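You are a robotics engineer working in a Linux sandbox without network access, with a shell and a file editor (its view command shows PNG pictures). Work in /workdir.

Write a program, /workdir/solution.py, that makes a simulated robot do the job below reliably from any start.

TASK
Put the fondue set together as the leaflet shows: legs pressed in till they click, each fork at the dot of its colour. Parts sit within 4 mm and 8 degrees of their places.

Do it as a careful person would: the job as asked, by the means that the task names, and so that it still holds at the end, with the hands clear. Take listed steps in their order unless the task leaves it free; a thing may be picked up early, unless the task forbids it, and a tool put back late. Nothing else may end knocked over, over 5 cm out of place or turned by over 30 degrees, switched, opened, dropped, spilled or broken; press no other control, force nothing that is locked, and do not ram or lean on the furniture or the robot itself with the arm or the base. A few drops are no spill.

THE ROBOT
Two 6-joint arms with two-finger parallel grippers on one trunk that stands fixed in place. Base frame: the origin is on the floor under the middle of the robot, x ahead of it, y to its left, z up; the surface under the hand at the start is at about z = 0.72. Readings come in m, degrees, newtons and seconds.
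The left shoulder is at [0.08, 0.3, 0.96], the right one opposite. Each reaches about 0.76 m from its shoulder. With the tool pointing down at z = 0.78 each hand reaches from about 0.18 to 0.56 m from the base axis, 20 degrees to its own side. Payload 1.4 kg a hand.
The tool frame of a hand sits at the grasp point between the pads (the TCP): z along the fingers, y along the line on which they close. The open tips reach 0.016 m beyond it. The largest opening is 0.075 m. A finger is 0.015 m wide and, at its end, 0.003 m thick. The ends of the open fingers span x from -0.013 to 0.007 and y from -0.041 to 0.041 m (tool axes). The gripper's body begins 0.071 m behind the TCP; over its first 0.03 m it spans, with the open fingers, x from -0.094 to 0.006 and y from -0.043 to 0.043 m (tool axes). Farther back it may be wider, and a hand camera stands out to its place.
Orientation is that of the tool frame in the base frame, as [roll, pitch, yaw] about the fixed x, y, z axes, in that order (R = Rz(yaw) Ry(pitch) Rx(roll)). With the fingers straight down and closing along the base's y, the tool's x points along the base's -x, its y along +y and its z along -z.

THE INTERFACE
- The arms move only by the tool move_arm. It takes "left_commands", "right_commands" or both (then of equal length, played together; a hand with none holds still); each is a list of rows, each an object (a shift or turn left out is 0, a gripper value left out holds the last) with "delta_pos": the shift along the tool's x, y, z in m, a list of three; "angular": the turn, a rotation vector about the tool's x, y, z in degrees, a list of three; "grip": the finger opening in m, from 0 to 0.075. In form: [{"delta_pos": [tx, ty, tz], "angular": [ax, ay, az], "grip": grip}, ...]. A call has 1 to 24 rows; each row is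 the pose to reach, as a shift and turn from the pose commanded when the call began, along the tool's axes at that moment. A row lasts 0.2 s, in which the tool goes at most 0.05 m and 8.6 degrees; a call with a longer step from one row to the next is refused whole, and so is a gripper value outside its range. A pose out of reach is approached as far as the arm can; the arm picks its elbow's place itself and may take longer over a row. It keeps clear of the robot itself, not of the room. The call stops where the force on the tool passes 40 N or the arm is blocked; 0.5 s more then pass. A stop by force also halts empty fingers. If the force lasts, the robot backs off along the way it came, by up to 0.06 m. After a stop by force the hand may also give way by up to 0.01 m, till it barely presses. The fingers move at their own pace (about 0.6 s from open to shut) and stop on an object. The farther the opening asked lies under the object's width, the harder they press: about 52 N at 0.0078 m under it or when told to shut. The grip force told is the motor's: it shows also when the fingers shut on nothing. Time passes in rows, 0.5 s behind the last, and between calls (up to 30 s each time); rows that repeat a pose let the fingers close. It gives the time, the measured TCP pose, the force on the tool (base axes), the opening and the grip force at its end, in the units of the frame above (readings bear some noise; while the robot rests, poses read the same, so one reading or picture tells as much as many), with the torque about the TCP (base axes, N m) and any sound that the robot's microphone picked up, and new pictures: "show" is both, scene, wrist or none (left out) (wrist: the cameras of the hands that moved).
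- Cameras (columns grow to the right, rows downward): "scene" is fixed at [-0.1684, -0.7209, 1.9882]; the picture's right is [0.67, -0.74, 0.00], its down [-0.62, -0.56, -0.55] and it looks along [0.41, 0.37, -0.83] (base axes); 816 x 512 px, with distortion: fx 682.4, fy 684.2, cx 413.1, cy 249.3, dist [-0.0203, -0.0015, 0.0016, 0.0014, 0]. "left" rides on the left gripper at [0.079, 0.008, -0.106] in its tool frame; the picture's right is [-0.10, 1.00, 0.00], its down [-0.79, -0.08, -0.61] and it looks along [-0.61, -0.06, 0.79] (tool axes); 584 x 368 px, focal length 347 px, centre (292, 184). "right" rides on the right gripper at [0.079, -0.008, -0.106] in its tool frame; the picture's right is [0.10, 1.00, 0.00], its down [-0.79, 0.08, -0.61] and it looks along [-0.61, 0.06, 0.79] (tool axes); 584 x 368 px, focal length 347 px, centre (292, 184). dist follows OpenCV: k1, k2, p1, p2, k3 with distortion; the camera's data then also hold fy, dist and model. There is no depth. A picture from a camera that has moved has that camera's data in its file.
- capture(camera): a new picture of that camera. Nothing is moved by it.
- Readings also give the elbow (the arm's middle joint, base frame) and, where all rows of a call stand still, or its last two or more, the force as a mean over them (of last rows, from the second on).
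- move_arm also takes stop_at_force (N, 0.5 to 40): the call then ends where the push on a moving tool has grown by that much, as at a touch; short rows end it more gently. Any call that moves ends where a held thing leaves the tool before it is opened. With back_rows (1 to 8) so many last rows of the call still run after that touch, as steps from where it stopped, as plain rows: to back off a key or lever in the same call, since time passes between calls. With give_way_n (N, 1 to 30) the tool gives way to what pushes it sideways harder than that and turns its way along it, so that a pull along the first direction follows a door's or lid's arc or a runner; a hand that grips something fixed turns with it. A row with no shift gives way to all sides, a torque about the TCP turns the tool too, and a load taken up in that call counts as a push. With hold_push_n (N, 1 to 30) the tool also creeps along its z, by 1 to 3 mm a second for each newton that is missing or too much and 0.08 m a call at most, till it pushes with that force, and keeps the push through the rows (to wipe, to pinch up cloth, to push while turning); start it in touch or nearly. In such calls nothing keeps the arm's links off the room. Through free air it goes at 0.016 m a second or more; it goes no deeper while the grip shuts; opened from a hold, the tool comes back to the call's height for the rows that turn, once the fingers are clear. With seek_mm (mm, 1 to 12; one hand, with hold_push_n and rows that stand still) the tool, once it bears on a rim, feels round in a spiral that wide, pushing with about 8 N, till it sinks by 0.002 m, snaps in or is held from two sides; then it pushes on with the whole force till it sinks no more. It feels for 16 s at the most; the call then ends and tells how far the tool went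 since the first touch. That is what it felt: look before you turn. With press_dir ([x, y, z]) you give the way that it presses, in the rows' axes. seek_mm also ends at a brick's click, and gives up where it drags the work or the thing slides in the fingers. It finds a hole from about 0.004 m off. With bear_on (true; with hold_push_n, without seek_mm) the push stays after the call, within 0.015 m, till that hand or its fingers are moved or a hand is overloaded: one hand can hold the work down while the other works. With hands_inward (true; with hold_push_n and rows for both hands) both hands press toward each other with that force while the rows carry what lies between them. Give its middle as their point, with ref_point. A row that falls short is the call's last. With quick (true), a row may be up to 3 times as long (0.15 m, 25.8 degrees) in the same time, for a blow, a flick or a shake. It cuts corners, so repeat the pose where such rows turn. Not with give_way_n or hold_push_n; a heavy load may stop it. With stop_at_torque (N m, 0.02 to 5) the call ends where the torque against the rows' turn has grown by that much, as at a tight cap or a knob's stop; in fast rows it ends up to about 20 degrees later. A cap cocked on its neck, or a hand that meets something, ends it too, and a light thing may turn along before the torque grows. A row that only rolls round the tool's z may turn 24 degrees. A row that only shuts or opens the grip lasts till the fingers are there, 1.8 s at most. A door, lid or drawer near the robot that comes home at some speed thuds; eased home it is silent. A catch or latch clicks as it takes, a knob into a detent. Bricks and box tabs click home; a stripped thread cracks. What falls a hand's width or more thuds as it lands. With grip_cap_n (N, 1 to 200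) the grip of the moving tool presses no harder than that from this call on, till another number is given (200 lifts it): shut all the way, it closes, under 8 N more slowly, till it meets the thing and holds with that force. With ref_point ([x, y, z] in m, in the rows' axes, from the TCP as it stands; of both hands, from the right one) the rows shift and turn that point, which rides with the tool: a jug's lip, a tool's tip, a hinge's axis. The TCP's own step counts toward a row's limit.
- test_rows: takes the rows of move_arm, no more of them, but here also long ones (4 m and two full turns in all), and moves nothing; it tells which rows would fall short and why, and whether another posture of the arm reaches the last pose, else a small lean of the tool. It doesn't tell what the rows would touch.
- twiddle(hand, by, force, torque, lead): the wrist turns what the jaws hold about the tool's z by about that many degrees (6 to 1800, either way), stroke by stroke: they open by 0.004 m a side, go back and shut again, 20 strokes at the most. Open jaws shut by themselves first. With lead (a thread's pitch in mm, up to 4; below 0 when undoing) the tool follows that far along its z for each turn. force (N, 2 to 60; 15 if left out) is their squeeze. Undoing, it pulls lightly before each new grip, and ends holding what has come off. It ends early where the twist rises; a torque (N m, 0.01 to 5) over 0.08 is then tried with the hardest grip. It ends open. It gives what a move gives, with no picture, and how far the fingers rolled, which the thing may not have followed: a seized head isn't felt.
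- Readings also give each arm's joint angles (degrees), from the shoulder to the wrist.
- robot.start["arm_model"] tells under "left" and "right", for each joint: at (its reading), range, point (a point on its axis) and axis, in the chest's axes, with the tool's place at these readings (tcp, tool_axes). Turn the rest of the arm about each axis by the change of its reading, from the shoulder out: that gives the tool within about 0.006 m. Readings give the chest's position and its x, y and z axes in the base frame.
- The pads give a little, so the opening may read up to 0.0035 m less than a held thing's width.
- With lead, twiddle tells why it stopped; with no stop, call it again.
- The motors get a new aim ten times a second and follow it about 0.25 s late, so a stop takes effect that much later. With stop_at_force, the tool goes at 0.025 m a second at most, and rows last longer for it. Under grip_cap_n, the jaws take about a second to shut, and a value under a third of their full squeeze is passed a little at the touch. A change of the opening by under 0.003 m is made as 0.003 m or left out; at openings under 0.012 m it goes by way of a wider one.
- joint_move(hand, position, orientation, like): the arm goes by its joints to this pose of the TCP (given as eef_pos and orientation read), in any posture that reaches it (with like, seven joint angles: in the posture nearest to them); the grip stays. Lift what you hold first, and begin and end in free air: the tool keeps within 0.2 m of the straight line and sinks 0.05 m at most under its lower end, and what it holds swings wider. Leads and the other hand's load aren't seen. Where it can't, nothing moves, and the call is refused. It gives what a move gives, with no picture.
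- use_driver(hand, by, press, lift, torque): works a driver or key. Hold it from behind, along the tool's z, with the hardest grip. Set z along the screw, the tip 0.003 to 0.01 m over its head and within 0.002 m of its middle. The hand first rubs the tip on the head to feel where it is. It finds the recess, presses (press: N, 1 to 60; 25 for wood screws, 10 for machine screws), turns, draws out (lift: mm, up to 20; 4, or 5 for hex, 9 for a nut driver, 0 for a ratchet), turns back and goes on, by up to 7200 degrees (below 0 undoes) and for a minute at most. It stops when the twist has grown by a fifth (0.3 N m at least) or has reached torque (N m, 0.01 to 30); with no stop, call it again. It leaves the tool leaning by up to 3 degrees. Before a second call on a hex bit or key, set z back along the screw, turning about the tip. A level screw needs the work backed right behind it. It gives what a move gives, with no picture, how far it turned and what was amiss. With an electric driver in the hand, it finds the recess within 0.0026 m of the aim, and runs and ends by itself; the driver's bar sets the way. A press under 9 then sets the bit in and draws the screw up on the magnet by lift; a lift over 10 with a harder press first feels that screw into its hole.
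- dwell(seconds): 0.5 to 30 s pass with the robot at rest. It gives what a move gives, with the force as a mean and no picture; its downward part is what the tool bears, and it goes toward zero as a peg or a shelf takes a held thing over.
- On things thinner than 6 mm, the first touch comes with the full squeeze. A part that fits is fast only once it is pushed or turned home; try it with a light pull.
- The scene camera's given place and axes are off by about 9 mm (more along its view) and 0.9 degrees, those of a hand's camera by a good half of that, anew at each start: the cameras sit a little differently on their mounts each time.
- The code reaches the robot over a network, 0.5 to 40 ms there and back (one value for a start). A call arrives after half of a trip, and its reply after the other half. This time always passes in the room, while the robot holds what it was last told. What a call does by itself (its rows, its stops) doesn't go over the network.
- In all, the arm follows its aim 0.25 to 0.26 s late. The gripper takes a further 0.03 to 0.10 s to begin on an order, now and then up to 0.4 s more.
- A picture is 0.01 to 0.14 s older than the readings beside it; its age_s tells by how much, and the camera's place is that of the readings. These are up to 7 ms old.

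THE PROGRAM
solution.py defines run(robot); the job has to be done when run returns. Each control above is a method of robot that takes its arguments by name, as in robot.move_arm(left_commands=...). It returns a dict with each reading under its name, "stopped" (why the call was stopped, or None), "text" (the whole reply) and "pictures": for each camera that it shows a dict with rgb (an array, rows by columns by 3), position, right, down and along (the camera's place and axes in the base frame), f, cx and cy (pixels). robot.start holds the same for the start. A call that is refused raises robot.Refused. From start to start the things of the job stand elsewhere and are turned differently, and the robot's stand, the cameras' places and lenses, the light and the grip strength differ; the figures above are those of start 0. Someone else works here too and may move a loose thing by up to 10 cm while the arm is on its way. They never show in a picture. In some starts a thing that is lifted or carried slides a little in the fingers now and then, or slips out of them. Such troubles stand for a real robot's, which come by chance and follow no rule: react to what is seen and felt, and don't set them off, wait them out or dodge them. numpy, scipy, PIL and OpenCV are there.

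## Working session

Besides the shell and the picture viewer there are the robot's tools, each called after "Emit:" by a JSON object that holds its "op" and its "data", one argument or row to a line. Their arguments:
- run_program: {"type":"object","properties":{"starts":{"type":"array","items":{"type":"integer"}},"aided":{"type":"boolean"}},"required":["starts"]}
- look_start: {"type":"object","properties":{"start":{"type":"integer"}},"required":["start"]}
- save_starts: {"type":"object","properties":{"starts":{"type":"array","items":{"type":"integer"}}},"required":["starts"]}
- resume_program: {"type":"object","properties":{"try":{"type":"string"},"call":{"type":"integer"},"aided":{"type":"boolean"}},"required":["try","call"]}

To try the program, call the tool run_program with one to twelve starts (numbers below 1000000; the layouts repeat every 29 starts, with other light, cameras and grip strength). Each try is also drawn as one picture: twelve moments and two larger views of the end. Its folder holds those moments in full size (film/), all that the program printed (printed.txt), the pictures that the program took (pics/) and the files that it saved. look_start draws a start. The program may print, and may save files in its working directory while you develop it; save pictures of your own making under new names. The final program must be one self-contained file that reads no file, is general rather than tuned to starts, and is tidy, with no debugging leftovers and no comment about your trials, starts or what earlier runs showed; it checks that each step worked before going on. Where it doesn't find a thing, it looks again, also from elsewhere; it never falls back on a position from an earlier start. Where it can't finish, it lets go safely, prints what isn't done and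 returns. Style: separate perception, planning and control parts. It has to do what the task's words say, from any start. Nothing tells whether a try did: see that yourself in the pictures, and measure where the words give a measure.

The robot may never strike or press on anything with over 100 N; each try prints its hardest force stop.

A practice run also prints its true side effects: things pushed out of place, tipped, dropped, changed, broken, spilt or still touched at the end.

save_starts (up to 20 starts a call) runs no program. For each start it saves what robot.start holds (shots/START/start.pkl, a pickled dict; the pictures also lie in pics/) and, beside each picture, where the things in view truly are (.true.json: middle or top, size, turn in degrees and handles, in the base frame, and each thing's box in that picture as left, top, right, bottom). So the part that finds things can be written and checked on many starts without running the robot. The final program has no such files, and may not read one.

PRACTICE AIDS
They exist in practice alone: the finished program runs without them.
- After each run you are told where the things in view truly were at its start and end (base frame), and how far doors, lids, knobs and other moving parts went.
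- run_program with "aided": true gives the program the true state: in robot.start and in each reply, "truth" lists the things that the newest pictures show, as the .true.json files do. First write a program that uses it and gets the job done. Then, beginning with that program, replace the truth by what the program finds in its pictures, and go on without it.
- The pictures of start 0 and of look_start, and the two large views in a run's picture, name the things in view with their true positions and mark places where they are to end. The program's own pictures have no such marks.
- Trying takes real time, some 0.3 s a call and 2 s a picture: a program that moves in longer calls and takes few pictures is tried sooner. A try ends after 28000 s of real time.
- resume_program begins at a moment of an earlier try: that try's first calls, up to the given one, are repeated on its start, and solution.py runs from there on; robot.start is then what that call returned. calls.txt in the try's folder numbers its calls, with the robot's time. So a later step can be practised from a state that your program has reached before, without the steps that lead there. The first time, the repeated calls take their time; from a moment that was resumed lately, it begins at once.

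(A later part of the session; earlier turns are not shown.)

```bash
cd /workdir && cat src/a_geometry.py src/b_arm.py
```

```text
import re
from contextlib import suppress
from copy import copy
from dataclasses import dataclass, field
from functools import cached_property
from itertools import combinations, permutations, product

import cv2
import numpy as np
from scipy.optimize import linear_sum_assignment
from scipy.sparse.csgraph import dijkstra
from scipy.spatial import ConvexHull
from scipy.spatial.transform import Rotation

# =============================================================================
# Geometry: poses are 4x4 matrices, lengths are in metres, angles in degrees
# =============================================================================

from devhooks import log, shot, checkpoint  # dev
MM = 0.001
UP = np.array([0.0, 0.0, 1.0])


def turn(vector):
    """Rotation matrix of a rotation vector given in degrees."""
    return cv2.Rodrigues(np.radians(np.asarray(vector, float)))[0]


def turn_of(R):
    """Rotation vector, in degrees, of a rotation matrix."""
    return Rotation.from_matrix(R).as_rotvec(degrees=True)


def _rotation(angle, i, j):
    R = np.tile(np.eye(3), np.shape(angle) + (1, 1))
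    R[..., i, i] = R[..., j, j] = np.cos(np.radians(angle))
    R[..., j, i] = np.sin(np.radians(angle))
    R[..., i, j] = -R[..., j, i]
    return R


def rot_x(angle):
    return _rotation(angle, 1, 2)


def rot_y(angle):
    return _rotation(angle, 2, 0)


def rot_z(angle):
    return _rotation(angle, 0, 1)


def pose(R=np.eye(3), p=(0, 0, 0)):
    T = np.zeros(np.broadcast_shapes(np.shape(R)[:-2], np.shape(p)[:-1]) + (4, 4))
    T[..., :3, :3], T[..., :3, 3], T[..., 3, 3] = R, p, 1
    return T


def inverse(T):
    return np.linalg.inv(T)


def apply(T, points):
    """Points carried by a pose, or by each of a stack of poses."""
    return np.asarray(points) @ np.swapaxes(T[..., :3, :3], -1, -2) + (T[:3, 3] if T.ndim == 2 else T[:, None, :3, 3])


def shifted(T, shift):
    return pose(T[..., :3, :3], T[..., :3, 3] + shift)


def raised(T, height):
    return shifted(T, UP * height)


def nudged(T, step):
    """T after a step: a shift and a turn (radians) about its origin, both in world axes."""
    return pose(cv2.Rodrigues(np.asarray(step[3:], float))[0] @ T[:3, :3], T[:3, 3] + step[:3])


def step_between(A, B):
    """The step that nudges A to B."""
    return np.r_[B[:3, 3] - A[:3, 3], np.radians(turn_of(B[:3, :3] @ A[:3, :3].T))]


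def between(A, B, share):
    return nudged(A, step_between(A, B) * share)


def apart(A, B):
    """The distance and the angle between two poses."""
    step = step_between(A, B)
    return norm(step[:3]), np.degrees(norm(step[3:]))


def norm(v, axis=None):
    return np.linalg.norm(v, axis=axis)


def unit(v):
    return v / np.maximum(np.linalg.norm(v, axis=-1, keepdims=True), 1e-12)


def wrap(angle, period=360.0):
    return (angle + period / 2) % period - period / 2


def bearing(v):
    return np.degrees(np.arctan2(v[..., 1], v[..., 0]))


def heading(angle):
    return rot_z(angle)[..., 0]


def yaw_of(T):
    return bearing(T[:3, 0])


def tilt_of(T):
    return np.degrees(np.arccos(np.clip(T[2, 2], -1, 1)))


def align(a, b):
    """The least rotation that takes direction a to direction b."""
    a, b = unit(np.asarray(a, float)), unit(np.asarray(b, float))
    axis = np.cross(a, b)
    if norm(axis) < 1e-9:
        return np.eye(3) if a @ b > 0 else turn(180 * unit(np.cross(a, [0.3, 0.5, 0.8])))
    return turn(unit(axis) * np.degrees(np.arctan2(norm(axis), a @ b)))


def lattice(reach, step, axes=np.eye(3)):
    """Shifts on a grid that reaches so far along each of the axes."""
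    ticks = [np.arange(-np.floor(r / s + 1e-6), np.floor(r / s + 1e-6) + 1) * s
             for r, s in zip(np.broadcast_to(reach, 3), np.broadcast_to(step, 3))]
    return np.stack(np.meshgrid(*ticks, indexing="ij"), -1).reshape(-1, 3) @ np.transpose(axes)


class Body:
    """Something with a shape and a pose."""

    def __init__(self, shape, T, name=""):
        self.shape, self.pose, self.name = shape, T, name

    def at(self, T):
        return Body(self.shape, T, self.name)

    @property
    def place(self):
        return self.pose[:3, 3]

    @property
    def middle(self):
        return apply(self.pose, self.shape.bounds.mean(0))

    @property
    def skin(self):
        return apply(self.pose, self.shape.skin)


class Shape:
    """A rigid body made of tubes and convex blocks, with the edges that a camera can see on it.

    The builder methods take millimetres; everything else is in metres.
    """

    def __init__(self):
        self.tubes, self.blocks, self.walls = [], [], []
        self.points, self.tangents = np.zeros((0, 3)), np.zeros((0, 3))
        self.spacing = np.zeros(0)

    def _edge(self, points, tangents, length):
        self.points = np.vstack([self.points, points])
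        self.tangents = np.vstack([self.tangents, tangents])
        self.spacing = np.r_[self.spacing, np.full(len(points), length / len(points))]
        return self

    def circle(self, z, r, at=(0, 0), frame=np.eye(4), arc=(0, 360)):
        span = np.radians(arc[1] - arc[0])
        count = 8 * int(np.clip(round(span * r / 18), 2, 12))
        a = np.radians(arc[0]) + span * (np.arange(count) + 0.5) / count
        points = np.c_[at[0] + r * np.cos(a), at[1] + r * np.sin(a), np.full(count, z)] * MM
        tangents = np.c_[-np.sin(a), np.cos(a), 0 * a]
        return self._edge(apply(frame, points), tangents @ frame[:3, :3].T, span * r * MM)

    def line(self, *corners, frame=np.eye(4)):
        corners = apply(frame, np.array(corners, float) * MM)
        for a, b in zip(corners, corners[1:]):
            count = 4 * int(np.clip(round(norm(b - a) / 0.012), 1, 10))
            along = (np.arange(count)[:, None] + 0.5) / count
            self._edge(a + (b - a) * along, np.tile(unit(b - a), (count, 1)), norm(b - a))
        return self

    def tube(self, z, r, hole=0, at=(0, 0), frame=np.eye(4), edges="TtBw"):
        """A cone or cylinder over the heights z. Edges: T/B outer top/bottom, t/b inner, w wall."""
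        r, hole = np.broadcast_to(r, 2), np.broadcast_to(hole, 2)
        for letter, height, radius in zip("BTbt", [*z, *z], [*r, *hole]):
            if letter in edges and radius > 0:
                self.circle(height, radius, at, frame)
        centred = frame @ pose(p=(at[0] * MM, at[1] * MM, 0))
        self.tubes.append((inverse(centred), np.r_[z, r, hole] * MM))
        if "w" in edges:
            self.walls.append((centred, np.r_[z, r] * MM))
        return self

    def block(self, corners, frame=np.eye(4)):
        corners = apply(frame, np.array(corners, float) * MM)
        planes = np.unique(ConvexHull(corners).equations.round(7), axis=0)
        self.blocks.append((planes, corners))
        return self

    def box(self, x, y, z, frame=np.eye(4), edges=True):
        corners = list(product(x, y, z))
        if edges:
            for i, bit in product(range(8), (1, 2, 4)):
                if not i & bit:
                    self.line(corners[i], corners[i | bit], frame=frame)
        return self.block(corners, frame)

    def joined(self, shape, frame):
        """Adds another shape at a pose."""
        self.tubes += [(back @ inverse(frame), sizes) for back, sizes in shape.tubes]
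        self.walls += [(frame @ centred, sizes) for centred, sizes in shape.walls]
        self.points = np.vstack([self.points, apply(frame, shape.points)])
        self.tangents = np.vstack([self.tangents, shape.tangents @ frame[:3, :3].T])
        self.spacing = np.r_[self.spacing, shape.spacing]
        for _, corners in shape.blocks:
            self.block(corners / MM, frame)
        return self

    @cached_property
    def skin(self):
        """Points all over the outside of the body."""
        points = []
        for frame, (z0, z1, r0, r1, _, _) in self.tubes:
            for share in np.linspace(0, 1, 2 + int((z1 - z0) / 0.012)):
                r = r0 + (r1 - r0) * share
                a = np.linspace(0, 2 * np.pi, 4 + int(r / 0.0015), endpoint=False)
                ring = np.c_[r * np.cos(a), r * np.sin(a), 0 * a + z0 + (z1 - z0) * share]
                points.append(apply(inverse(frame), ring))
        for _, corners in self.blocks:
            points += [np.linspace(a, b, 2 + int(norm(b - a) / 0.015)) for a, b in combinations(corners, 2)]
        return np.unique(np.vstack(points).round(5), axis=0)

    @cached_property
    def bounds(self):
        return np.array([self.skin.min(0) - MM, self.skin.max(0) + MM])

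    @cached_property
    def radius(self):
        """The radius of a ball round the body's middle that holds it."""
        return norm(self.skin - self.bounds.mean(0), axis=1).max() + MM

    def outline(self, eye):
        """Edge points, their tangents and spacing, with the walls' outlines as seen from the eye."""
        points, tangents, spacing = [self.points], [self.tangents], [self.spacing]
        for frame, (z0, z1, r0, r1) in self.walls:
            e = (eye - frame[:3, 3]) @ frame[:3, :3]
            cosine = (r0 + (r1 - r0) * (e[2] - z0) / (z1 - z0)) / max(np.hypot(e[0], e[1]), 1e-6)
            if abs(cosine) > 0.97:
                continue
            count = int(np.clip((z1 - z0) / 0.002, 3, 30))
            along = (np.arange(count)[:, None] + 0.5) / count
            for side in (1, -1):
                out = heading(bearing(e) + side * np.degrees(np.arccos(cosine)))
                a, b = apply(frame, [out * r0 + UP * z0, out * r1 + UP * z1])
                points.append(a + (b - a) * along)
                tangents.append(np.tile(unit(b - a), (count, 1)))
                spacing.append(np.full(count, (z1 - z0) / count))
        return np.vstack(points), np.vstack(tangents), np.concatenate(spacing)

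    def hides(self, eye, points, grow=-0.3 * MM):
        """Which points lie behind this body, grown by a margin, as seen from the eye."""
        hidden = np.zeros(len(points), bool)
        for frame, (z0, z1, r0, r1, h0, h1) in self.tubes:
            p = apply(frame, points)
            d = apply(frame, eye) - p
            dz = np.where(np.abs(d[:, 2]) < 1e-9, 1e-9, d[:, 2])
            ta, tb = (z0 - grow - p[:, 2]) / dz, (z1 + grow - p[:, 2]) / dz
            t0, t1 = np.maximum(np.minimum(ta, tb), 0), np.minimum(np.maximum(ta, tb), 1)
            slope = (r1 - r0) / (z1 - z0)
            r, dr = r0 + grow + slope * (p[:, 2] - z0), slope * dz
            a = d[:, 0] ** 2 + d[:, 1] ** 2 - dr ** 2
            b = p[:, 0] * d[:, 0] + p[:, 1] * d[:, 1] - r * dr
            t = np.array([t0, t1, np.clip(-b / np.where(np.abs(a) < 1e-12, 1e-12, a), t0, t1)])
            radial = np.hypot(p[:, 0] + t * d[:, 0], p[:, 1] + t * d[:, 1])
            hit = (t0 < t1) & (radial < r + t * dr).any(0)
            if h0 or h1:
                hit &= (radial > h0 - grow + (h1 - h0) * (p[:, 2] + t * dz - z0) / (z1 - z0)).any(0)
            hidden |= hit
        for planes, _ in self.blocks:
            outside = points @ planes[:, :3].T + planes[:, 3] - grow
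            rate = (eye - points) @ planes[:, :3].T
            t = -outside / np.where(np.abs(rate) < 1e-12, 1e-12, rate)
            enter = np.where(rate <= -1e-12, t, 0).max(1, initial=0)
            leave = np.where(rate > -1e-12, t, 1).min(1, initial=1)
            hidden |= enter < leave
        return hidden

    def distance(self, points):
        """Distance from each point to the body, below zero inside it."""
        best = np.full(len(points), np.inf)
        for frame, (z0, z1, r0, r1, h0, h1) in self.tubes:
            p = apply(frame, points)
            share = np.clip((p[:, 2] - z0) / (z1 - z0), 0, 1)
            radial = np.hypot(p[:, 0], p[:, 1])
            across = radial - r0 - (r1 - r0) * share
            if h0 or h1:
                across = np.maximum(across, h0 + (h1 - h0) * share - radial)
            along = np.maximum(z0 - p[:, 2], p[:, 2] - z1)
            outside = np.hypot(np.maximum(across, 0), np.maximum(along, 0))
            best = np.minimum(best, outside + np.minimum(np.maximum(across, along), 0))
        for planes, _ in self.blocks:
            outside = points @ planes[:, :3].T + planes[:, 3]
            worst = outside.max(1)
            if len(planes) == 6:
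                worst = np.where(worst > 0, norm(np.maximum(outside, 0), axis=1), worst)
            best = np.minimum(best, worst)
        return best
from a_geometry import *

# =============================================================================
# The robot: kinematics, the shape of a hand, and the errors of its readings
# =============================================================================

SIDES = ("left", "right")
SIGN = {"left": -1, "right": 1}
SHOULDER = {"left": np.array([0.06, 0.3, 0.96]), "right": np.array([0.06, -0.3, 0.96])}
JOINT_LOW = np.array([-148, -88, 2, -88, 2, -118.0])
JOINT_HIGH = np.array([173, 118, 175, 88, 178, 118.0])
SHOULDER_OUT, UPPER_ARM, FOREARM, WRIST = 0.02, 0.264, np.array([0.245, 0, 0.06]), 0.0739
STRAIGHT = np.degrees(np.arctan2(FOREARM[2], FOREARM[0]))     # the elbow's angle at full stretch
LEAST_BEND = 13.0         # with a straighter elbow the arm no longer follows its commands
WRIST_TO_TCP = np.array([0.0437, 0, 0.1664])
FINGERS_DOWN = np.diag([-1.0, 1.0, -1.0])
OPEN = 0.075
CAMERA_MOUNT = {"left": pose(turn([-28.47, -31.38, 91.60]), [0.0794, 0.0081, -0.106]),
                "right": pose(turn([-30.58, -27.78, 81.25]), [0.0790, -0.0078, -0.106])}


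def other(side):
    return "left" if side == "right" else "right"


def attitude(azimuth, tilt, roll=0.0):
    """Fingers leaning out by tilt toward the azimuth; without roll they close level."""
    return rot_z(azimuth) @ rot_y(-tilt) @ rot_z(roll) @ FINGERS_DOWN


def forward(side, q):
    """The tool's pose, the places of shoulder, elbow and both wrist joints, and the wrist's axes."""
    s, q = SIGN[side], np.moveaxis(np.asarray(q, float), -1, 0)
    swing = rot_z(s * q[0])
    wrist = swing @ rot_y(q[1] + q[2] + q[3] - 180)
    links = [swing[..., 0] * SHOULDER_OUT, (swing @ rot_y(q[1]))[..., 2] * UPPER_ARM,
             swing @ rot_y(q[1] + q[2] - 90) @ FOREARM, -WRIST * wrist[..., 2]]
    places = SHOULDER[side] + np.cumsum(links, 0)
    R = wrist @ rot_x(-s * (q[4] - 90)) @ rot_z(-s * q[5]) @ FINGERS_DOWN
    return pose(R, places[-1] + R @ WRIST_TO_TCP), places, wrist


def solve(side, T):
    """Joint angles for a tool pose, and the degrees that they have to spare (below zero: out of reach)."""
    s, R = SIGN[side], T[..., :3, :3]
    w = T[..., :3, 3] - R @ WRIST_TO_TCP - SHOULDER[side]
    swing = bearing(w)
    M = rot_z(-swing) @ R @ FINGERS_DOWN
    pitch = np.arctan2(M[..., 0, 2], M[..., 2, 2])
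    r, z = np.hypot(w[..., 0], w[..., 1]) - SHOULDER_OUT + WRIST * np.sin(pitch), w[..., 2] + WRIST * np.cos(pitch)
    fore = np.hypot(FOREARM[0], FOREARM[2])
    cosine = (r * r + z * z - UPPER_ARM ** 2 - fore ** 2) / (2 * UPPER_ARM * fore)
    bend = np.arccos(np.clip(cosine, -1, np.cos(np.radians(LEAST_BEND))))
    lift = np.arctan2(r, z) - np.arctan2(fore * np.sin(bend), UPPER_ARM + fore * np.cos(bend))
    elbow = bend + np.radians(STRAIGHT)
    q = np.degrees(np.stack([np.radians(s * swing), lift, elbow, pitch + np.pi - lift - elbow,
                             np.pi / 2 + s * np.arcsin(np.clip(M[..., 1, 2], -1, 1)),
                             -s * np.arctan2(M[..., 1, 0], M[..., 1, 1])], -1))
    slack = np.minimum(q - JOINT_LOW, JOINT_HIGH - q).min(-1)
    return q, np.minimum(slack, (UPPER_ARM + fore - np.hypot(r, z)) / MM - 2)


def finger_outline(gap):
    """The edges of the fingers that the hand's own camera sees."""
    shape = Shape()
    for s in (1, -1):
        def at(*corners):
            return [(x, s * (gap / MM / 2 + y), z) for x, y, z in corners]
        shape.line(*at((5.5, 0, 15.4), (-5, 0, 15.5), (-17.3, 0, 1.8), (-43.3, 0, -38.4)))
        shape.line(*at((5.5, 0, 15.4), (5.5, 2.6, 15.4), (7, 6.5, -13.2), (8.7, 21.8, -54.2)))
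        shape.block(at((3.5, 0, 14), (-5, 0, 14), (-17, 0, 1), (-43, 0, -39), (3, 0, -57), (3, 2, 5), (3, 15, -57)))
    return shape.box((-90, 7), (-70, 70), (-80, -65), edges=False)


def hand_solid(gap, whole=False):
    """What a hand hides: its fingers and their slide, and with whole also its motor and camera."""
    shape, half = Shape(), gap / MM / 2
    for s in (1, -1):
        def at(*corners):
            return [(x, s * (half + y), z) for x, y, z in corners]
        waist = [(7, 6.5, -13.2), (7, 0, -13.2), (-27, 0, -13.2)]
        shape.block(at((5.5, 0, 15.6), (-5, 0, 15.6), (5.5, 2.6, 15.6), (-17.3, 0, 1.8), *waist))
        shape.block(at((8.7, 22, -54.2), (9, 24, -66), (9, 0, -66), (-62, 0, -66), (-62, 15, -66), *waist))
    width = max(half + 26, 45)
    shape.box((-94, 10), (-width, width), (-100, -64), edges=False)
    if whole:
        shape.tube((-200, -100), 33, at=(-45, 0), edges="").box((-15, 104), (-24, 24), (-136, -96), edges=False)
    return shape


FINGER_PROFILE = np.array([(5.5, 15.6), (-5, 15.6), (-18, 2), (-35, -18), (-52, -31), (-75, -42), (-96, -46),
                           (-96, -66), (9, -66), (7, -13)], float)       # x and z in the tool's frame, mm


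def _finger_points():
    """Points on one finger whose pad lies at y = 0."""
    rim = [np.linspace(a, b, 1 + int(norm(b - a) / (4 if max(a[1], b[1]) > 0 else 8)), endpoint=False)
           for a, b in zip(FINGER_PROFILE, np.roll(FINGER_PROFILE, -1, 0))]
    face = [(x, z) for x in range(-1, -90, -8) for z in (9, 2, -6, -14, -24, -34, -46)
            if cv2.pointPolygonTest(FINGER_PROFILE.astype(np.float32), (x, z), True) > 3]
    x, z = np.vstack([*rim, face]).T
    thickness = np.interp(z, (-66, -54, -13, 15.6), (25, 22, 6.5, 2.6))
    return np.vstack([np.c_[x, 0 * x, z], np.c_[x, thickness, z]]) * MM


def _hand_balls():
    """Centres and radii of the balls that cover a hand without its fingers."""
    slide = [(x, y, -70, 15) for x in np.linspace(-84, -3, 6) for y in np.linspace(-32, 32, 5)]
    motor = [(-45, 0, z, 32) for z in range(-95, -200, -20)]
    stick = [(x, 0, -122, 10) for x in range(-10, 80, 10)]
    camera = [(*(np.array([79.2, 0, -106]) + rot_y(-38) @ corner), 5)
              for corner in product((-7.5, 0, 7.5), (-16, -5, 5, 16), (-18, -4))]
    return np.array([*slide, *motor, *stick, *camera]) * MM


FINGER_POINTS, HAND_BALLS = _finger_points(), _hand_balls()


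def hand_balls(gap):
    """Rows of x, y, z and radius that cover a hand with this opening, in the tool's frame."""
    finger = np.c_[FINGER_POINTS + (0, gap / 2, 0), np.zeros(len(FINGER_POINTS))]
    return np.vstack([finger, finger * (1, -1, 1, 1), HAND_BALLS])


def arm_balls(side, q):
    """For each row of joint angles, the balls that cover the arm from the elbow to the wrist's motor."""
    _, (_, elbow, knuckle, wrist), axes = forward(side, q)
    centres = [elbow + (knuckle - elbow) * share for share in np.linspace(0, 1, 7)]
    centres += [(knuckle + wrist) / 2, wrist + axes[..., 0] * 0.05, wrist + axes[..., 0] * 0.075]
    centres = np.stack(centres, -2)
    return np.concatenate([centres, np.full(centres.shape[:-1] + (1,), 0.038)], -1)


def trunk(margin):
    """The robot's shoulder plate, mast and shoulders, grown by so many mm."""
    shape = Shape().box((-100, 161 + margin), (-433 - margin, 433 + margin), (790 - margin, 851 + margin), edges=False)
    for at, top, radius in (((-40, 0), 2000, 33), ((60, 300), 1003, 63), ((60, -300), 1003, 63)):
        shape.tube((830, top + margin), radius + margin, at=at, edges="")
    return Body(shape, np.eye(4), "trunk")


TRUNK, KEEP_OUT = trunk(0), trunk(7)      # the robot refuses to take a hand, by its readings, into the latter


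def arm_body(side, reading, tool, gap, margin=0.0):
    """The whole arm as one body, for the other arm to keep clear of and as a screen to its camera."""
    shape = hand_solid(gap, whole=True)
    _, places, axes = forward(side, solve(side, reading)[0])
    ends = apply(inverse(reading), [*places, places[-1] + axes[:, 0] * 0.095])
    for a, b in zip(ends, ends[1:]):
        shape.tube((-25, norm(b - a) / MM + 10), 40 + margin / MM, frame=pose(align(UP, b - a), a), edges="")
    if margin:
        shape.box((-96 - margin / MM, 100 + margin / MM), np.array([-1, 1]) * (gap / 2 + 0.025 + margin) / MM,
                  (-135, -60), edges=False)
    return Body(shape, tool, side + " arm")


class Calibration:
    """Learns, from pictures of a known body, where one hand truly is for each reading."""

    SCATTER = np.r_[[0.8 * MM] * 3, np.radians([0.15] * 3)]    # what the model cannot explain
    OFFSETS = np.array([0.5, 0.35, 0.25, 3.0, 1.5, 2.8])       # how far the joints' zeros may be off
    SAG = np.array([0, -1.2, 0, -4.9, -7.9, 0])                # degrees that a joint gives for a metre of lever
    FOOTING = np.array([[2.25, 0, 0, 4.12, -0.66, 0.08], [-6.97, 0, 0, 0.1, 3.02, -0.57],
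                        [-0.79, 0, 0, -0.48, -0.1, 0.15]])     # mm that the readings' origin moves with each zero

    def __init__(self, side):
        self.side = side
        self.mount = CAMERA_MOUNT[side]
        self.weights = np.eye(self.basis(forward(side, [0, 0, 90, 60, 90, 0])[0]).shape[1])[0]
        self.sightings = []

    def basis(self, T):
        """Pose errors: first the usual one, then those from joint zeros, sag, footing, links and the camera's seat."""
        q = solve(self.side, T)[0]
        s, R, shoulder = SIGN[self.side], T[:3, :3], SHOULDER[self.side]
        _, places, wrist = forward(self.side, q)
        axes = np.array([s * UP, wrist[:, 1], wrist[:, 1], wrist[:, 1], -s * wrist[:, 0], s * R[:, 2]])
        origins = np.array([shoulder, *places, places[-1]])

        def turns(origin, axes):
            return np.radians(np.vstack([np.cross(axes, T[:3, 3] - origin).T, np.transpose(axes)]))

        def shifts(columns):
            return np.vstack([columns * MM, 0 * columns])

        joints, tilts, mirror = turns(origins, axes), turns(shoulder, np.eye(3)[:2]), np.diag([1.0, s, 1.0])
        sag = joints * np.cross(axes, apply(T, [-0.03, 0, -0.1]) - origins)[:, 2]
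        usual = sag @ self.SAG - 1.02 * tilts[:, 1] + shifts(mirror) @ (-1.3, -1.5, -1.8)
        links = [rot_z(s * q[0]) @ rot_y(angle) for angle in (q[1], q[1] + q[2])] + [wrist]
        return np.column_stack([usual, (joints + shifts(mirror @ self.FOOTING)) * self.OFFSETS, sag[:, 1:5] * (0.4, 0.4, 1.5, 5),
                                shifts(np.eye(3)) * 1.2, tilts * 0.25, *(shifts(link) * 0.35 for link in links),
                                shifts(R) * 0.6, turns(apply(T, self.mount[:3, 3]), R.T) * 0.18])

    def truth(self, reading):
        return nudged(reading, self.basis(reading) @ self.weights)

    def reading(self, truth):
        T = truth
        for _ in range(3):
            T = nudged(truth, -self.basis(T) @ self.weights)
        return T

    def note(self, reading, camera, covariance):
        """Records that the camera was found at this pose, so surely, at this reading."""
        truth = camera @ inverse(self.mount)
        doubt = 3 * carried(truth[:3, 3] - camera[:3, 3]) @ covariance @ carried(truth[:3, 3] - camera[:3, 3]).T
        white = np.linalg.inv(np.linalg.cholesky(doubt + np.diag(self.SCATTER ** 2)))
        self.sightings.append([white, self.basis(reading), reading, truth])


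def carried(lever):
    """Turns the step of a pose into the step of a point that rides with it at this lever."""
    carry = np.eye(6)
    carry[:3, 3:] = np.cross(np.eye(3), lever).T
    return carry


def learn(calibrations, landmark=None):
    """Fits the arms' errors to their sightings, trusting the odd ones less.

    A landmark, on which all sightings were taken, is shifted and turned on the table to suit them.
    """
    size = len(calibrations[0].weights) - 1
    total = size * len(calibrations) + 3
    rows = []
    for n, calibration in enumerate(calibrations):
        for white, basis, reading, truth in calibration.sightings:
            A = np.zeros((6, total))
            A[:, n * size:(n + 1) * size] = basis[:, 1:]
            if landmark:
                A[:, -3:] = -carried(truth[:3, 3] - landmark.place)[:, [0, 1, 5]] * (0.03, 0.03, 0.1)
            rows.append((white @ A, white @ (step_between(reading, truth) - basis[:, 0])))
    if not rows:
        return
    A, y = (np.array(column) for column in zip(*rows))
    trust = np.ones(len(rows))
    for _ in range(5):
        weighted = (A * trust[:, None, None]).reshape(-1, total)
        x = np.linalg.solve(np.eye(total) + weighted.T @ A.reshape(-1, total), weighted.T @ y.ravel())
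        trust = 1 / (1 + (norm(A @ x - y, axis=1) / 4) ** 4)
    for n, calibration in enumerate(calibrations):
        calibration.weights = np.r_[1, x[n * size:(n + 1) * size]]
    if landmark:
        before, landmark.pose = landmark.pose, nudged(landmark.pose, [0.03 * x[-3], 0.03 * x[-2], 0, 0, 0, 0.1 * x[-1]])
        for calibration in calibrations:
            for sighting in calibration.sightings:
                sighting[3] = landmark.pose @ inverse(before) @ sighting[3]
```

```bash
cd /workdir && cat src/c_models.py
```

```text
from b_arm import *

# =============================================================================
# The fondue set: the shapes of its parts, how they may be gripped, where they belong
# =============================================================================

TABLE, MAT = 0.720, 0.729                 # heights of the table and of the mat that the parts come on
BOARD, RAIL, RACK = 17.6, 140.0, 121.5    # mm: tops of the base's board, of its rail and of the fork rack
CENTRE = (-17.5, 0.0)                     # mm in the base's frame, whose x points at the rail
SOCKETS = [tuple(CENTRE + 68.2 * heading(a)[:2]) for a in (0, 120, 240)]
CUP_RINGS = [(x, y) for y in (-113.4, 113.4) for x in (-19.5, -104.9)]
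PITCH = [36.1 * (k - 2.5) for k in range(6)]
HOLES, DOTS = [(123.7, y) for y in PITCH], [(112.3, y) for y in PITCH]
LEG_SHOULDER, FORK_TIP, FORK_TOP = 84.7, -114.5, 83.5
HANDLE_BEARING = 155.0                    # the pot's handle in the leaflet's view from above


def base_shape():
    shape, x, y = Shape(), 142.6, 147.5
    for s, z in product((1, -1), (0, BOARD)):
        shape.line((s * x, 20 - y, z), (s * x, y - 20, z)).line((20 - x, s * y, z), (x - 20, s * y, z))
    shape.box((-x, x), (-y, y), (0, BOARD), edges=False)
    shape.tube((BOARD, BOARD + 5.3), 30.8, 27.5, CENTRE, edges="TtBb")
    for at in CUP_RINGS:
        shape.tube((BOARD, BOARD + 4.2), 26.8, 23.65, at, edges="TtBb")
    for at in SOCKETS:
        shape.tube((BOARD, BOARD + 15.2), 10.6, 6.5, at)
    shape.box((106.5, 134.7), (-125.6, 125.6), (128.5, RAIL))
    for side in ((111.8, 123.3), (-123.3, -111.8)):
        shape.box((111.8, 130.1), side, (BOARD, 128.5))
    for hole, dot in zip(HOLES, DOTS):
        shape.circle(RAIL, 4, hole).circle(RAIL + 0.3, 5, dot)
    return shape


def rack_shape():
    shape = Shape().box((-125.2, 125.2), (-13.2, 13.2), (109.5, RACK))
    for side in ((111, 122.6), (-122.6, -111)):
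        shape.box(side, (-9.2, 9.2), (0, 109.5))
    return shape


def ring_shape():
    shape = Shape().tube((0, 12.3), 51.6, 45.2, edges="TtBbw")
    for angle in (0, 120, 240):
        frame = pose(rot_z(angle))
        shape.tube((0, 8.5), 8.7, 4.2, (68, 0), frame).box((50.6, 60.5), (-4.8, 4.8), (0, 8.5), frame, edges=False)
        for y in (4.8, -4.8):
            shape.line((52, y, 8.5), (59, y, 8.5), frame=frame)
    return shape


def handle_shape():
    frame = pose(rot_y(90), (0.066, 0, 0.0565))
    return Shape().tube((0, 19.3), 5, frame=frame, edges="w").tube((19.3, 82), (7.7, 9.9), frame=frame, edges="TBw")


def pot_shape():
    return (Shape().tube((17, 76.3), 66.3, 63.6, edges="Ttbw").tube((6, 17), (55, 66.3), edges="")
            .tube((0, 6), 44, edges="").joined(HANDLE, np.eye(4)))


def guard_shape():
    return (Shape().tube((0, 3.8), 61, 55, edges="").tube((3.8, 6.4), 68.5, 55, edges="TB")
            .tube((6.4, 9), (68.5, 39.5), (55, 37), edges="").tube((7, 23.1), 39.5, 37.1, edges="Ttbw"))


BASE, RACK_SHAPE, HANDLE = base_shape(), rack_shape(), handle_shape()
BASE_BULK = base_shape().box((106.5, 134.7), (-125, 125), (BOARD, 128.5), edges=False)   # no reaching under the rail
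HOLDER = Shape().tube((0, 19), 11.9, 6.75)
LEAFLET = (Shape().line((0, -214, 0), (0, 214, 0), (0, 214, 303), (0, -214, 303), (0, -214, 0), frame=pose(rot_y(28.4)))
           .box((0, 20), (-214, 214), (0, 303), pose(rot_y(28.4)), edges=False))
# These are in the rack's frame: the rack and the legs' holders are fixed to the mat.
MAT_SHAPE = Shape().box((-139, 220), (-21, 885), (-9, 0), edges=False)
TABLE_TOP = Shape().box((-164, 700), (-290, 925), (-20, 40), edges=False)
NEXT_TABLE = Shape().box((-50, 800), (1025, 1500), (-20, 100), edges=False)
RIGHT_SIDE = (Shape().box((-900, -290), (-500, 25), (-729, 500), edges=False)
              .box((-900, 900), (-500, -310), (-729, 900), edges=False))      # the chest of drawers and the wall
RACK_FROM_BASE = np.array([-0.04, -0.43, 0])                                  # roughly
HOLDERS_AT = (0.19, 0.804, 0)
ELBOW_ROOM = Shape().tube((-50, 100), 120, edges="")      # the space that a hand needs round a part


@dataclass
class Grip:
    """A way to hold a part: the tool's pose in the part's frame, and the width between the pads."""
    tool: np.ndarray
    width: float
    cost: float
    shut: np.ndarray = None       # the tool's pose in the part's frame once the pads have turned the part
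    span: float = None            # what the open fingers have to pass before that

    def __post_init__(self):
        if self.shut is None:
            self.shut, self.span = self.tool, self.width


def pinch(point, azimuth, tilt, level, short=0.0, most=12.0):
    """The tool's pose when the fingertips' lowest corner is level with a point (mm) of the part.

    The upright line through that point crosses the middle of the pads so many mm higher up, or
    lies beyond their middle by short; the pads reach past it by so many mm at the most.
    """
    R = attitude(0, tilt)
    u, _, v = R @ np.insert(FINGER_PROFILE[[0, 1, 2, 3, -1]], 1, 0, axis=1).T
    share = (v.min() + level - v) / (np.roll(v, -1) - v + 1e-9)
    crossings = (u + share * (np.roll(u, -1) - u))[(share >= 0) & (share < 1)]
    middle = np.clip(crossings.mean(), *((crossings.max() - most, np.inf) if tilt > 0 else (-np.inf, crossings.min() + most)))
    return pose(rot_z(azimuth) @ R, (np.array(point) - rot_z(azimuth) @ (middle + short * np.sign(tilt), 0, v.min())) * MM)


def grips_across(width, heights, level, tilts, lean_cost, shorts=(0,)):
    """Grips across a round part; heights maps each height of the fingertips to its cost."""
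    return [Grip(pinch((0, 0, z), 0, tilt, level(z), short), width * MM,
                 cost + lean_cost * ((tilt - 10) / 30) ** 2 + 0.25 * short)
            for z, cost in heights.items() for tilt in tilts for short in shorts if not short or abs(tilt) >= 40]


def grips_at_stretch(radius, top, flare, deep=15.0):
    """Grips on the near wall of a vessel that the arm only just reaches. They tip it up as they shut."""
    def tool(lean, roll):
        R = attitude(0, lean, roll)
        return pose(R, ((-radius, 0, top) - R @ (-4, 0, 15.6 - deep) - rot_y(-lean)[:, 0] * span(lean) / 2) * MM)

    def span(lean):
        return deep * np.tan(np.radians(lean - flare))

    return [Grip(tool(flare + lean, roll), 5 * MM, 0.06 * lean + 0.1, tool(flare, roll), span(flare + lean) * MM)
            for lean, roll in product((30, 35, 40, 45, 50, 55), (90, -90))]


def grips_with_tips(width, heights):
    """Grips that reach only just past the axis of a rod, and so can take it off the table."""
    grips = []
    for z, tilt in product(heights, (60, 70, 80, 90, 105, -45, -60, -75, -90, -105)):
        R = attitude(0, tilt)
        corners = np.insert(FINGER_PROFILE, 1, 0, axis=1) @ R.T
        tip = corners[np.argmax(corners[:, 0] * tilt)]
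        grips.append(Grip(pose(R, ((np.sign(tilt) * (width / 2 - 2.3), 0, z) - tip) * MM), width * MM, 1.0))
    return grips


def grips_on_wall(radius, width, z, level, angles, tilts, lean_cost):
    """Grips with one finger inside a round wall and one outside."""
    return [Grip(pinch(radius * heading(angle) + UP * z, angle + way, tilt, level, most=np.inf), width * MM,
                 lean_cost * ((tilt - 10) / 30) ** 2)
            for angle in angles for way in (90, -90) for tilt in tilts]


@dataclass(eq=False)
class Kind:
    """A kind of part."""
    name: str
    shape: Shape
    grips: list
    turns: np.ndarray     # the turns about its axis that leave it looking the same
    depth: float          # how far it goes down into its place
    play: float           # how far off it may be and still go in
    colours: dict         # the least share that each of its colours has in a picture of it
    count: int = 1
    drops: tuple = (0,)   # how far over its place it may be let go, the best first

    @property
    def is_rod(self):
        return self.name in ("leg", "fork")

    @property
    def holds(self):
        """Its grips as they are once the fingers have shut."""
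        return [Grip(grip.shut, grip.width, grip.cost) for grip in self.grips]

    def resting(self, R, spot):
        """Its pose when it is turned like this and rests with its middle over a spot."""
        middle = R @ self.shape.bounds.mean(0)
        return pose(R, spot - middle * (1, 1, 0) - UP * (self.shape.skin @ R[2]).min())


ROUND = np.arange(0, 360, 10.0)
TILTS = (-60, -50, -40, -30, -20, -10, 0, 10, 20, 30, 40, 45, 50, 54, 57, 60)
LEANS = (-10, 5, 20, 35, 45)
KINDS = {kind.name: kind for kind in (
    Kind("burner", Shape().tube((0, 29.7), 26.05, 22.65).tube((0, 4), 22.65, edges="T"),
         grips_across(51.8, {10: 0, 17: 0.4}, lambda z: 8, TILTS, 0.5, (0, 8, 15)) + grips_at_stretch(24.4, 29.7, 0),
         ROUND, 5.3 * MM, 1.6 * MM, {"grey": 0.06}),
    Kind("tin", Shape().tube((0, 35.2), 21.35, edges="TBw").circle(35.4, 18.9),
         grips_across(42.7, {26.5: 0, 23: 0.8, 15: 1}, lambda z: 5, TILTS, 0.4, (0, 7)),
         ROUND, 25 * MM, 1.0 * MM, {"blue": 0.12}, drops=(0.003, 0.005, 0.007)),
    Kind("cover", Shape().tube((0, 24.9), 29.85, 26.8, edges="TBw").tube((23.9, 26.9), 28, 11.7, edges="Ttb"),
         grips_across(59.7, {6: 0, 13: 0.4}, lambda z: 8, TILTS, 0.8, (0, 8)), ROUND, 8 * MM, 0.7 * MM, {"brass": 0.4}),
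    Kind("snuffer", Shape().tube((0, 4.5), 10, edges="").tube((4.5, 7.3), 19.6, edges="TBw")
         .tube((7.3, 26), 7.3, edges="TBw"),
         grips_across(14.6, {11: 0, 15: 0.5}, lambda z: 7, TILTS, 0.5), ROUND, 4.5 * MM, 1.5 * MM, {"grey": 0.25}),
    Kind("leg", Shape().tube((0, LEG_SHOULDER), 5.7, edges="TBw").tube((LEG_SHOULDER, 96.3), 2.95, edges="Tw"),
         grips_across(11.4, {45: 0, 57: 0.1, 68: 0.4}, lambda z: 10, TILTS, 0.3) + grips_with_tips(11.4, (45, 60, 75)),
         ROUND, 15.2 * MM, 0.8 * MM, {"black": 0.4}, 3),
    Kind("cup", Shape().tube((0, 34.4), (20.5, 26.8), (17.4, 24)).tube((0, 4.6), 17.9, edges="T"),
         grips_across(53, {19: 0, 24: 0.5}, lambda z: 34 - z, TILTS, 0.3, (0, 8)) + grips_at_stretch(25.4, 34.4, 10.4),
         ROUND, 4.2 * MM, 3 * MM, {"green": 0.1, "grey": 0}, 4),
    Kind("fork", Shape().tube((0, FORK_TOP), (6.55, 6.85), edges="TBw").circle(65.6, 6.85).tube((-9, 0), 3.7, edges="w")
         .tube((-17, -9), (1.6, 3.7), edges="w").tube((-88, -17), 1.6, edges="w").tube((FORK_TIP, -88), 3, edges=""),
         grips_across(13.6, {18: 0.1, 33: 0, 48: 0.2}, lambda z: 10, (20, 30, 40, 50, 55, 60, 65, 70), 0.1)
         + grips_with_tips(13.6, (20, 40, 60)), ROUND, -FORK_TIP * MM, 1.2 * MM, {"orange": 0.15}, 6),
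    Kind("ring", ring_shape(), grips_on_wall(48.4, 6.4, 2.5, 9.8, (35, 48, 60, 72, 85), LEANS, 0.6),
         np.array([0, 120, 240.0]), 11.6 * MM, 1.2 * MM, {"black": 0.3}),
    Kind("pot", pot_shape(), grips_on_wall(65, 4.5, 53, 23, range(40, 321, 20), LEANS, 0.6),
         np.array([0.0]), 6 * MM, 1.2 * MM, {"grey": 0.1, "orange": 0.05}),
    Kind("guard", guard_shape(), grips_on_wall(38.3, 2.4, 12, 11, (0,), LEANS, 0.6), ROUND, 3.8 * MM, 1.5 * MM,
         {"grey": 0.25}))}


FORKS_IN_RACK = [pose(p=(x * MM, 0, RACK * MM)) for x in PITCH]
HOLDERS_IN_ROW = [pose(p=(0, y * MM, 0)) for y in (-50, 0, 50)]
FULL_RACK, FULL_HOLDERS = rack_shape(), Shape()
for _frame in FORKS_IN_RACK:
    FULL_RACK.joined(KINDS["fork"].shape, _frame)
for _frame in HOLDERS_IN_ROW:
    FULL_HOLDERS.joined(HOLDER, _frame).joined(KINDS["leg"].shape, _frame)


class Part(Body):
    """One part of the set."""

    def __init__(self, kind, T):
        super().__init__(kind.shape, T, kind.name)
        self.kind = kind
        self.origin = T           # where it was last taken from
        self.seat = None          # where it sits, once it is in its place

    @property
    def stuck(self):
        """How far it has to be drawn along its axis to come free: a rod stands only in a hole."""
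        return self.kind.depth + 0.004 if self.kind.is_rod and tilt_of(self.pose) < 25 else 0.0


def on_base(base, at, z, angle=0.0):
    """The pose of something that stands at this point (mm) of the base."""
    return base.pose @ pose(rot_z(angle), np.r_[at, z] * MM)


@dataclass(eq=False)
class Seat:
    """The place of one part: on the base or on another part, at a point (mm) and a turn in the base's axes."""
    kind: Kind
    base: Body
    bearer: Body
    at: tuple
    angle: float = 0.0
    wants: Part = None    # the part that belongs here, where not any of its kind will do

    @property
    def clear(self):
        """How far over this place a part is free of all that stands there; the tin stands out of the burner."""
        return self.kind.depth + (0.015 if self.kind.name == "cover" else 0.004)

    @property
    def pose(self):
        return pose(self.base.pose[:3, :3], self.bearer.place) @ pose(rot_z(self.angle), np.multiply(self.at, MM))

    def holds(self, T):
        """Whether a part seen at this pose sits in this place. One that has missed it stands higher, or tilts."""
        offset, turned = T[:3, 3] - self.pose[:3, 3], np.abs(wrap(yaw_of(T) - yaw_of(self.pose) - self.kind.turns)).min()
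        is_sunk = -0.006 < offset[2] < 0.0036 and norm(offset[:2]) + 1.5 * max(offset[2], 0) < 0.0065
        return is_sunk and tilt_of(T) < 5 and turned < 5.5


STEPS = {"burner": (None, [(*CENTRE, BOARD)]),
         "tin": ("burner", [(0, 0, 4.3)]),
         "cover": ("burner", [(0, 0, 22)]),
         "snuffer": ("cover", [(0, 0, 22.2)]),
         "leg": (None, [(*at, BOARD) for at in SOCKETS]),
         "cup": (None, [(*at, BOARD) for at in CUP_RINGS]),
         "fork": (None, [(*at, RAIL) for at in HOLES]),
         "ring": (None, [(*CENTRE, BOARD + LEG_SHOULDER)]),
         "pot": ("ring", [(0, 0, 6.3)]),
         "guard": ("pot", [(0, 0, 72.5)])}      # the leaflet's steps: what each kind of part sits on, and where


class Scene:
    """What is known of the things on the table."""

    def __init__(self):
        self.base = self.rack = self.leaflet = None
        self.holders, self.parts = [], []
        self.lost = []            # the things that have to be found again

    def named(self, name):
        return [part for part in self.parts if part.name == name]

    def things(self, *without):
        """The bodies that a camera can see."""
        return [body for body in (self.base, self.rack, self.leaflet, *self.holders, *self.parts)
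                if body and body not in without]

    def seats(self, name):
        """The places for the parts of one kind."""
        bearer, points = STEPS[name]
        return [Seat(KINDS[name], self.base, self.named(bearer)[0] if bearer else self.base, point,
                     HANDLE_BEARING * (name == "pot")) for point in points]

    def assembly(self):
        return [self.base, *(part for part in self.parts if part.seat)]

    def loose(self, name=None):
        """The parts, of one kind or of all, that are not in their places."""
        return [part for part in self.parts if not part.seat and name in (None, part.name)]

    def is_on_base(self, part):
        """Whether a part is on the base, over it or close by."""
        return (np.abs(apply(inverse(self.base.pose), part.middle)[:2]) < BASE.bounds[1, :2] + 0.04).all()

    def move_base(self, T):
        """Notes that the base, with all that sits on it, stands at this pose."""
        shift = pose(rot_z(yaw_of(T)), (*T[:2, 3], MAT)) @ inverse(self.base.pose)
        for body in self.assembly():
            body.pose = shift @ body.pose

    def missing(self):
        """The kinds of which not all parts have been found."""
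        return [kind for kind in KINDS.values() if len(self.named(kind.name)) < kind.count]

    def ground(self, points):
        """The height of the table, the mat or the board at each of these points."""
        heights = np.full(len(points), TABLE)
        for body, shape, top in ((self.rack, MAT_SHAPE, MAT), (self.base, BASE, MAT + BOARD * MM)):
            if body:
                local = apply(inverse(body.pose), points)[:, :2]
                heights[((local > shape.bounds[0, :2]) & (local < shape.bounds[1, :2])).all(1)] = top
        return heights

    def obstacles(self, *without):
        """The bodies that a hand has to keep clear of."""
        bodies = [Body(BASE_BULK, body.pose, body.name) if body is self.base else body for body in self.things(*without)]
        if self.rack:
            return bodies + [Body(shape, self.rack.pose) for shape in (MAT_SHAPE, NEXT_TABLE, RIGHT_SIDE)]
        return bodies + [Body(RIGHT_SIDE, pose(p=base.place + RACK_FROM_BASE)) for base in bodies]
```

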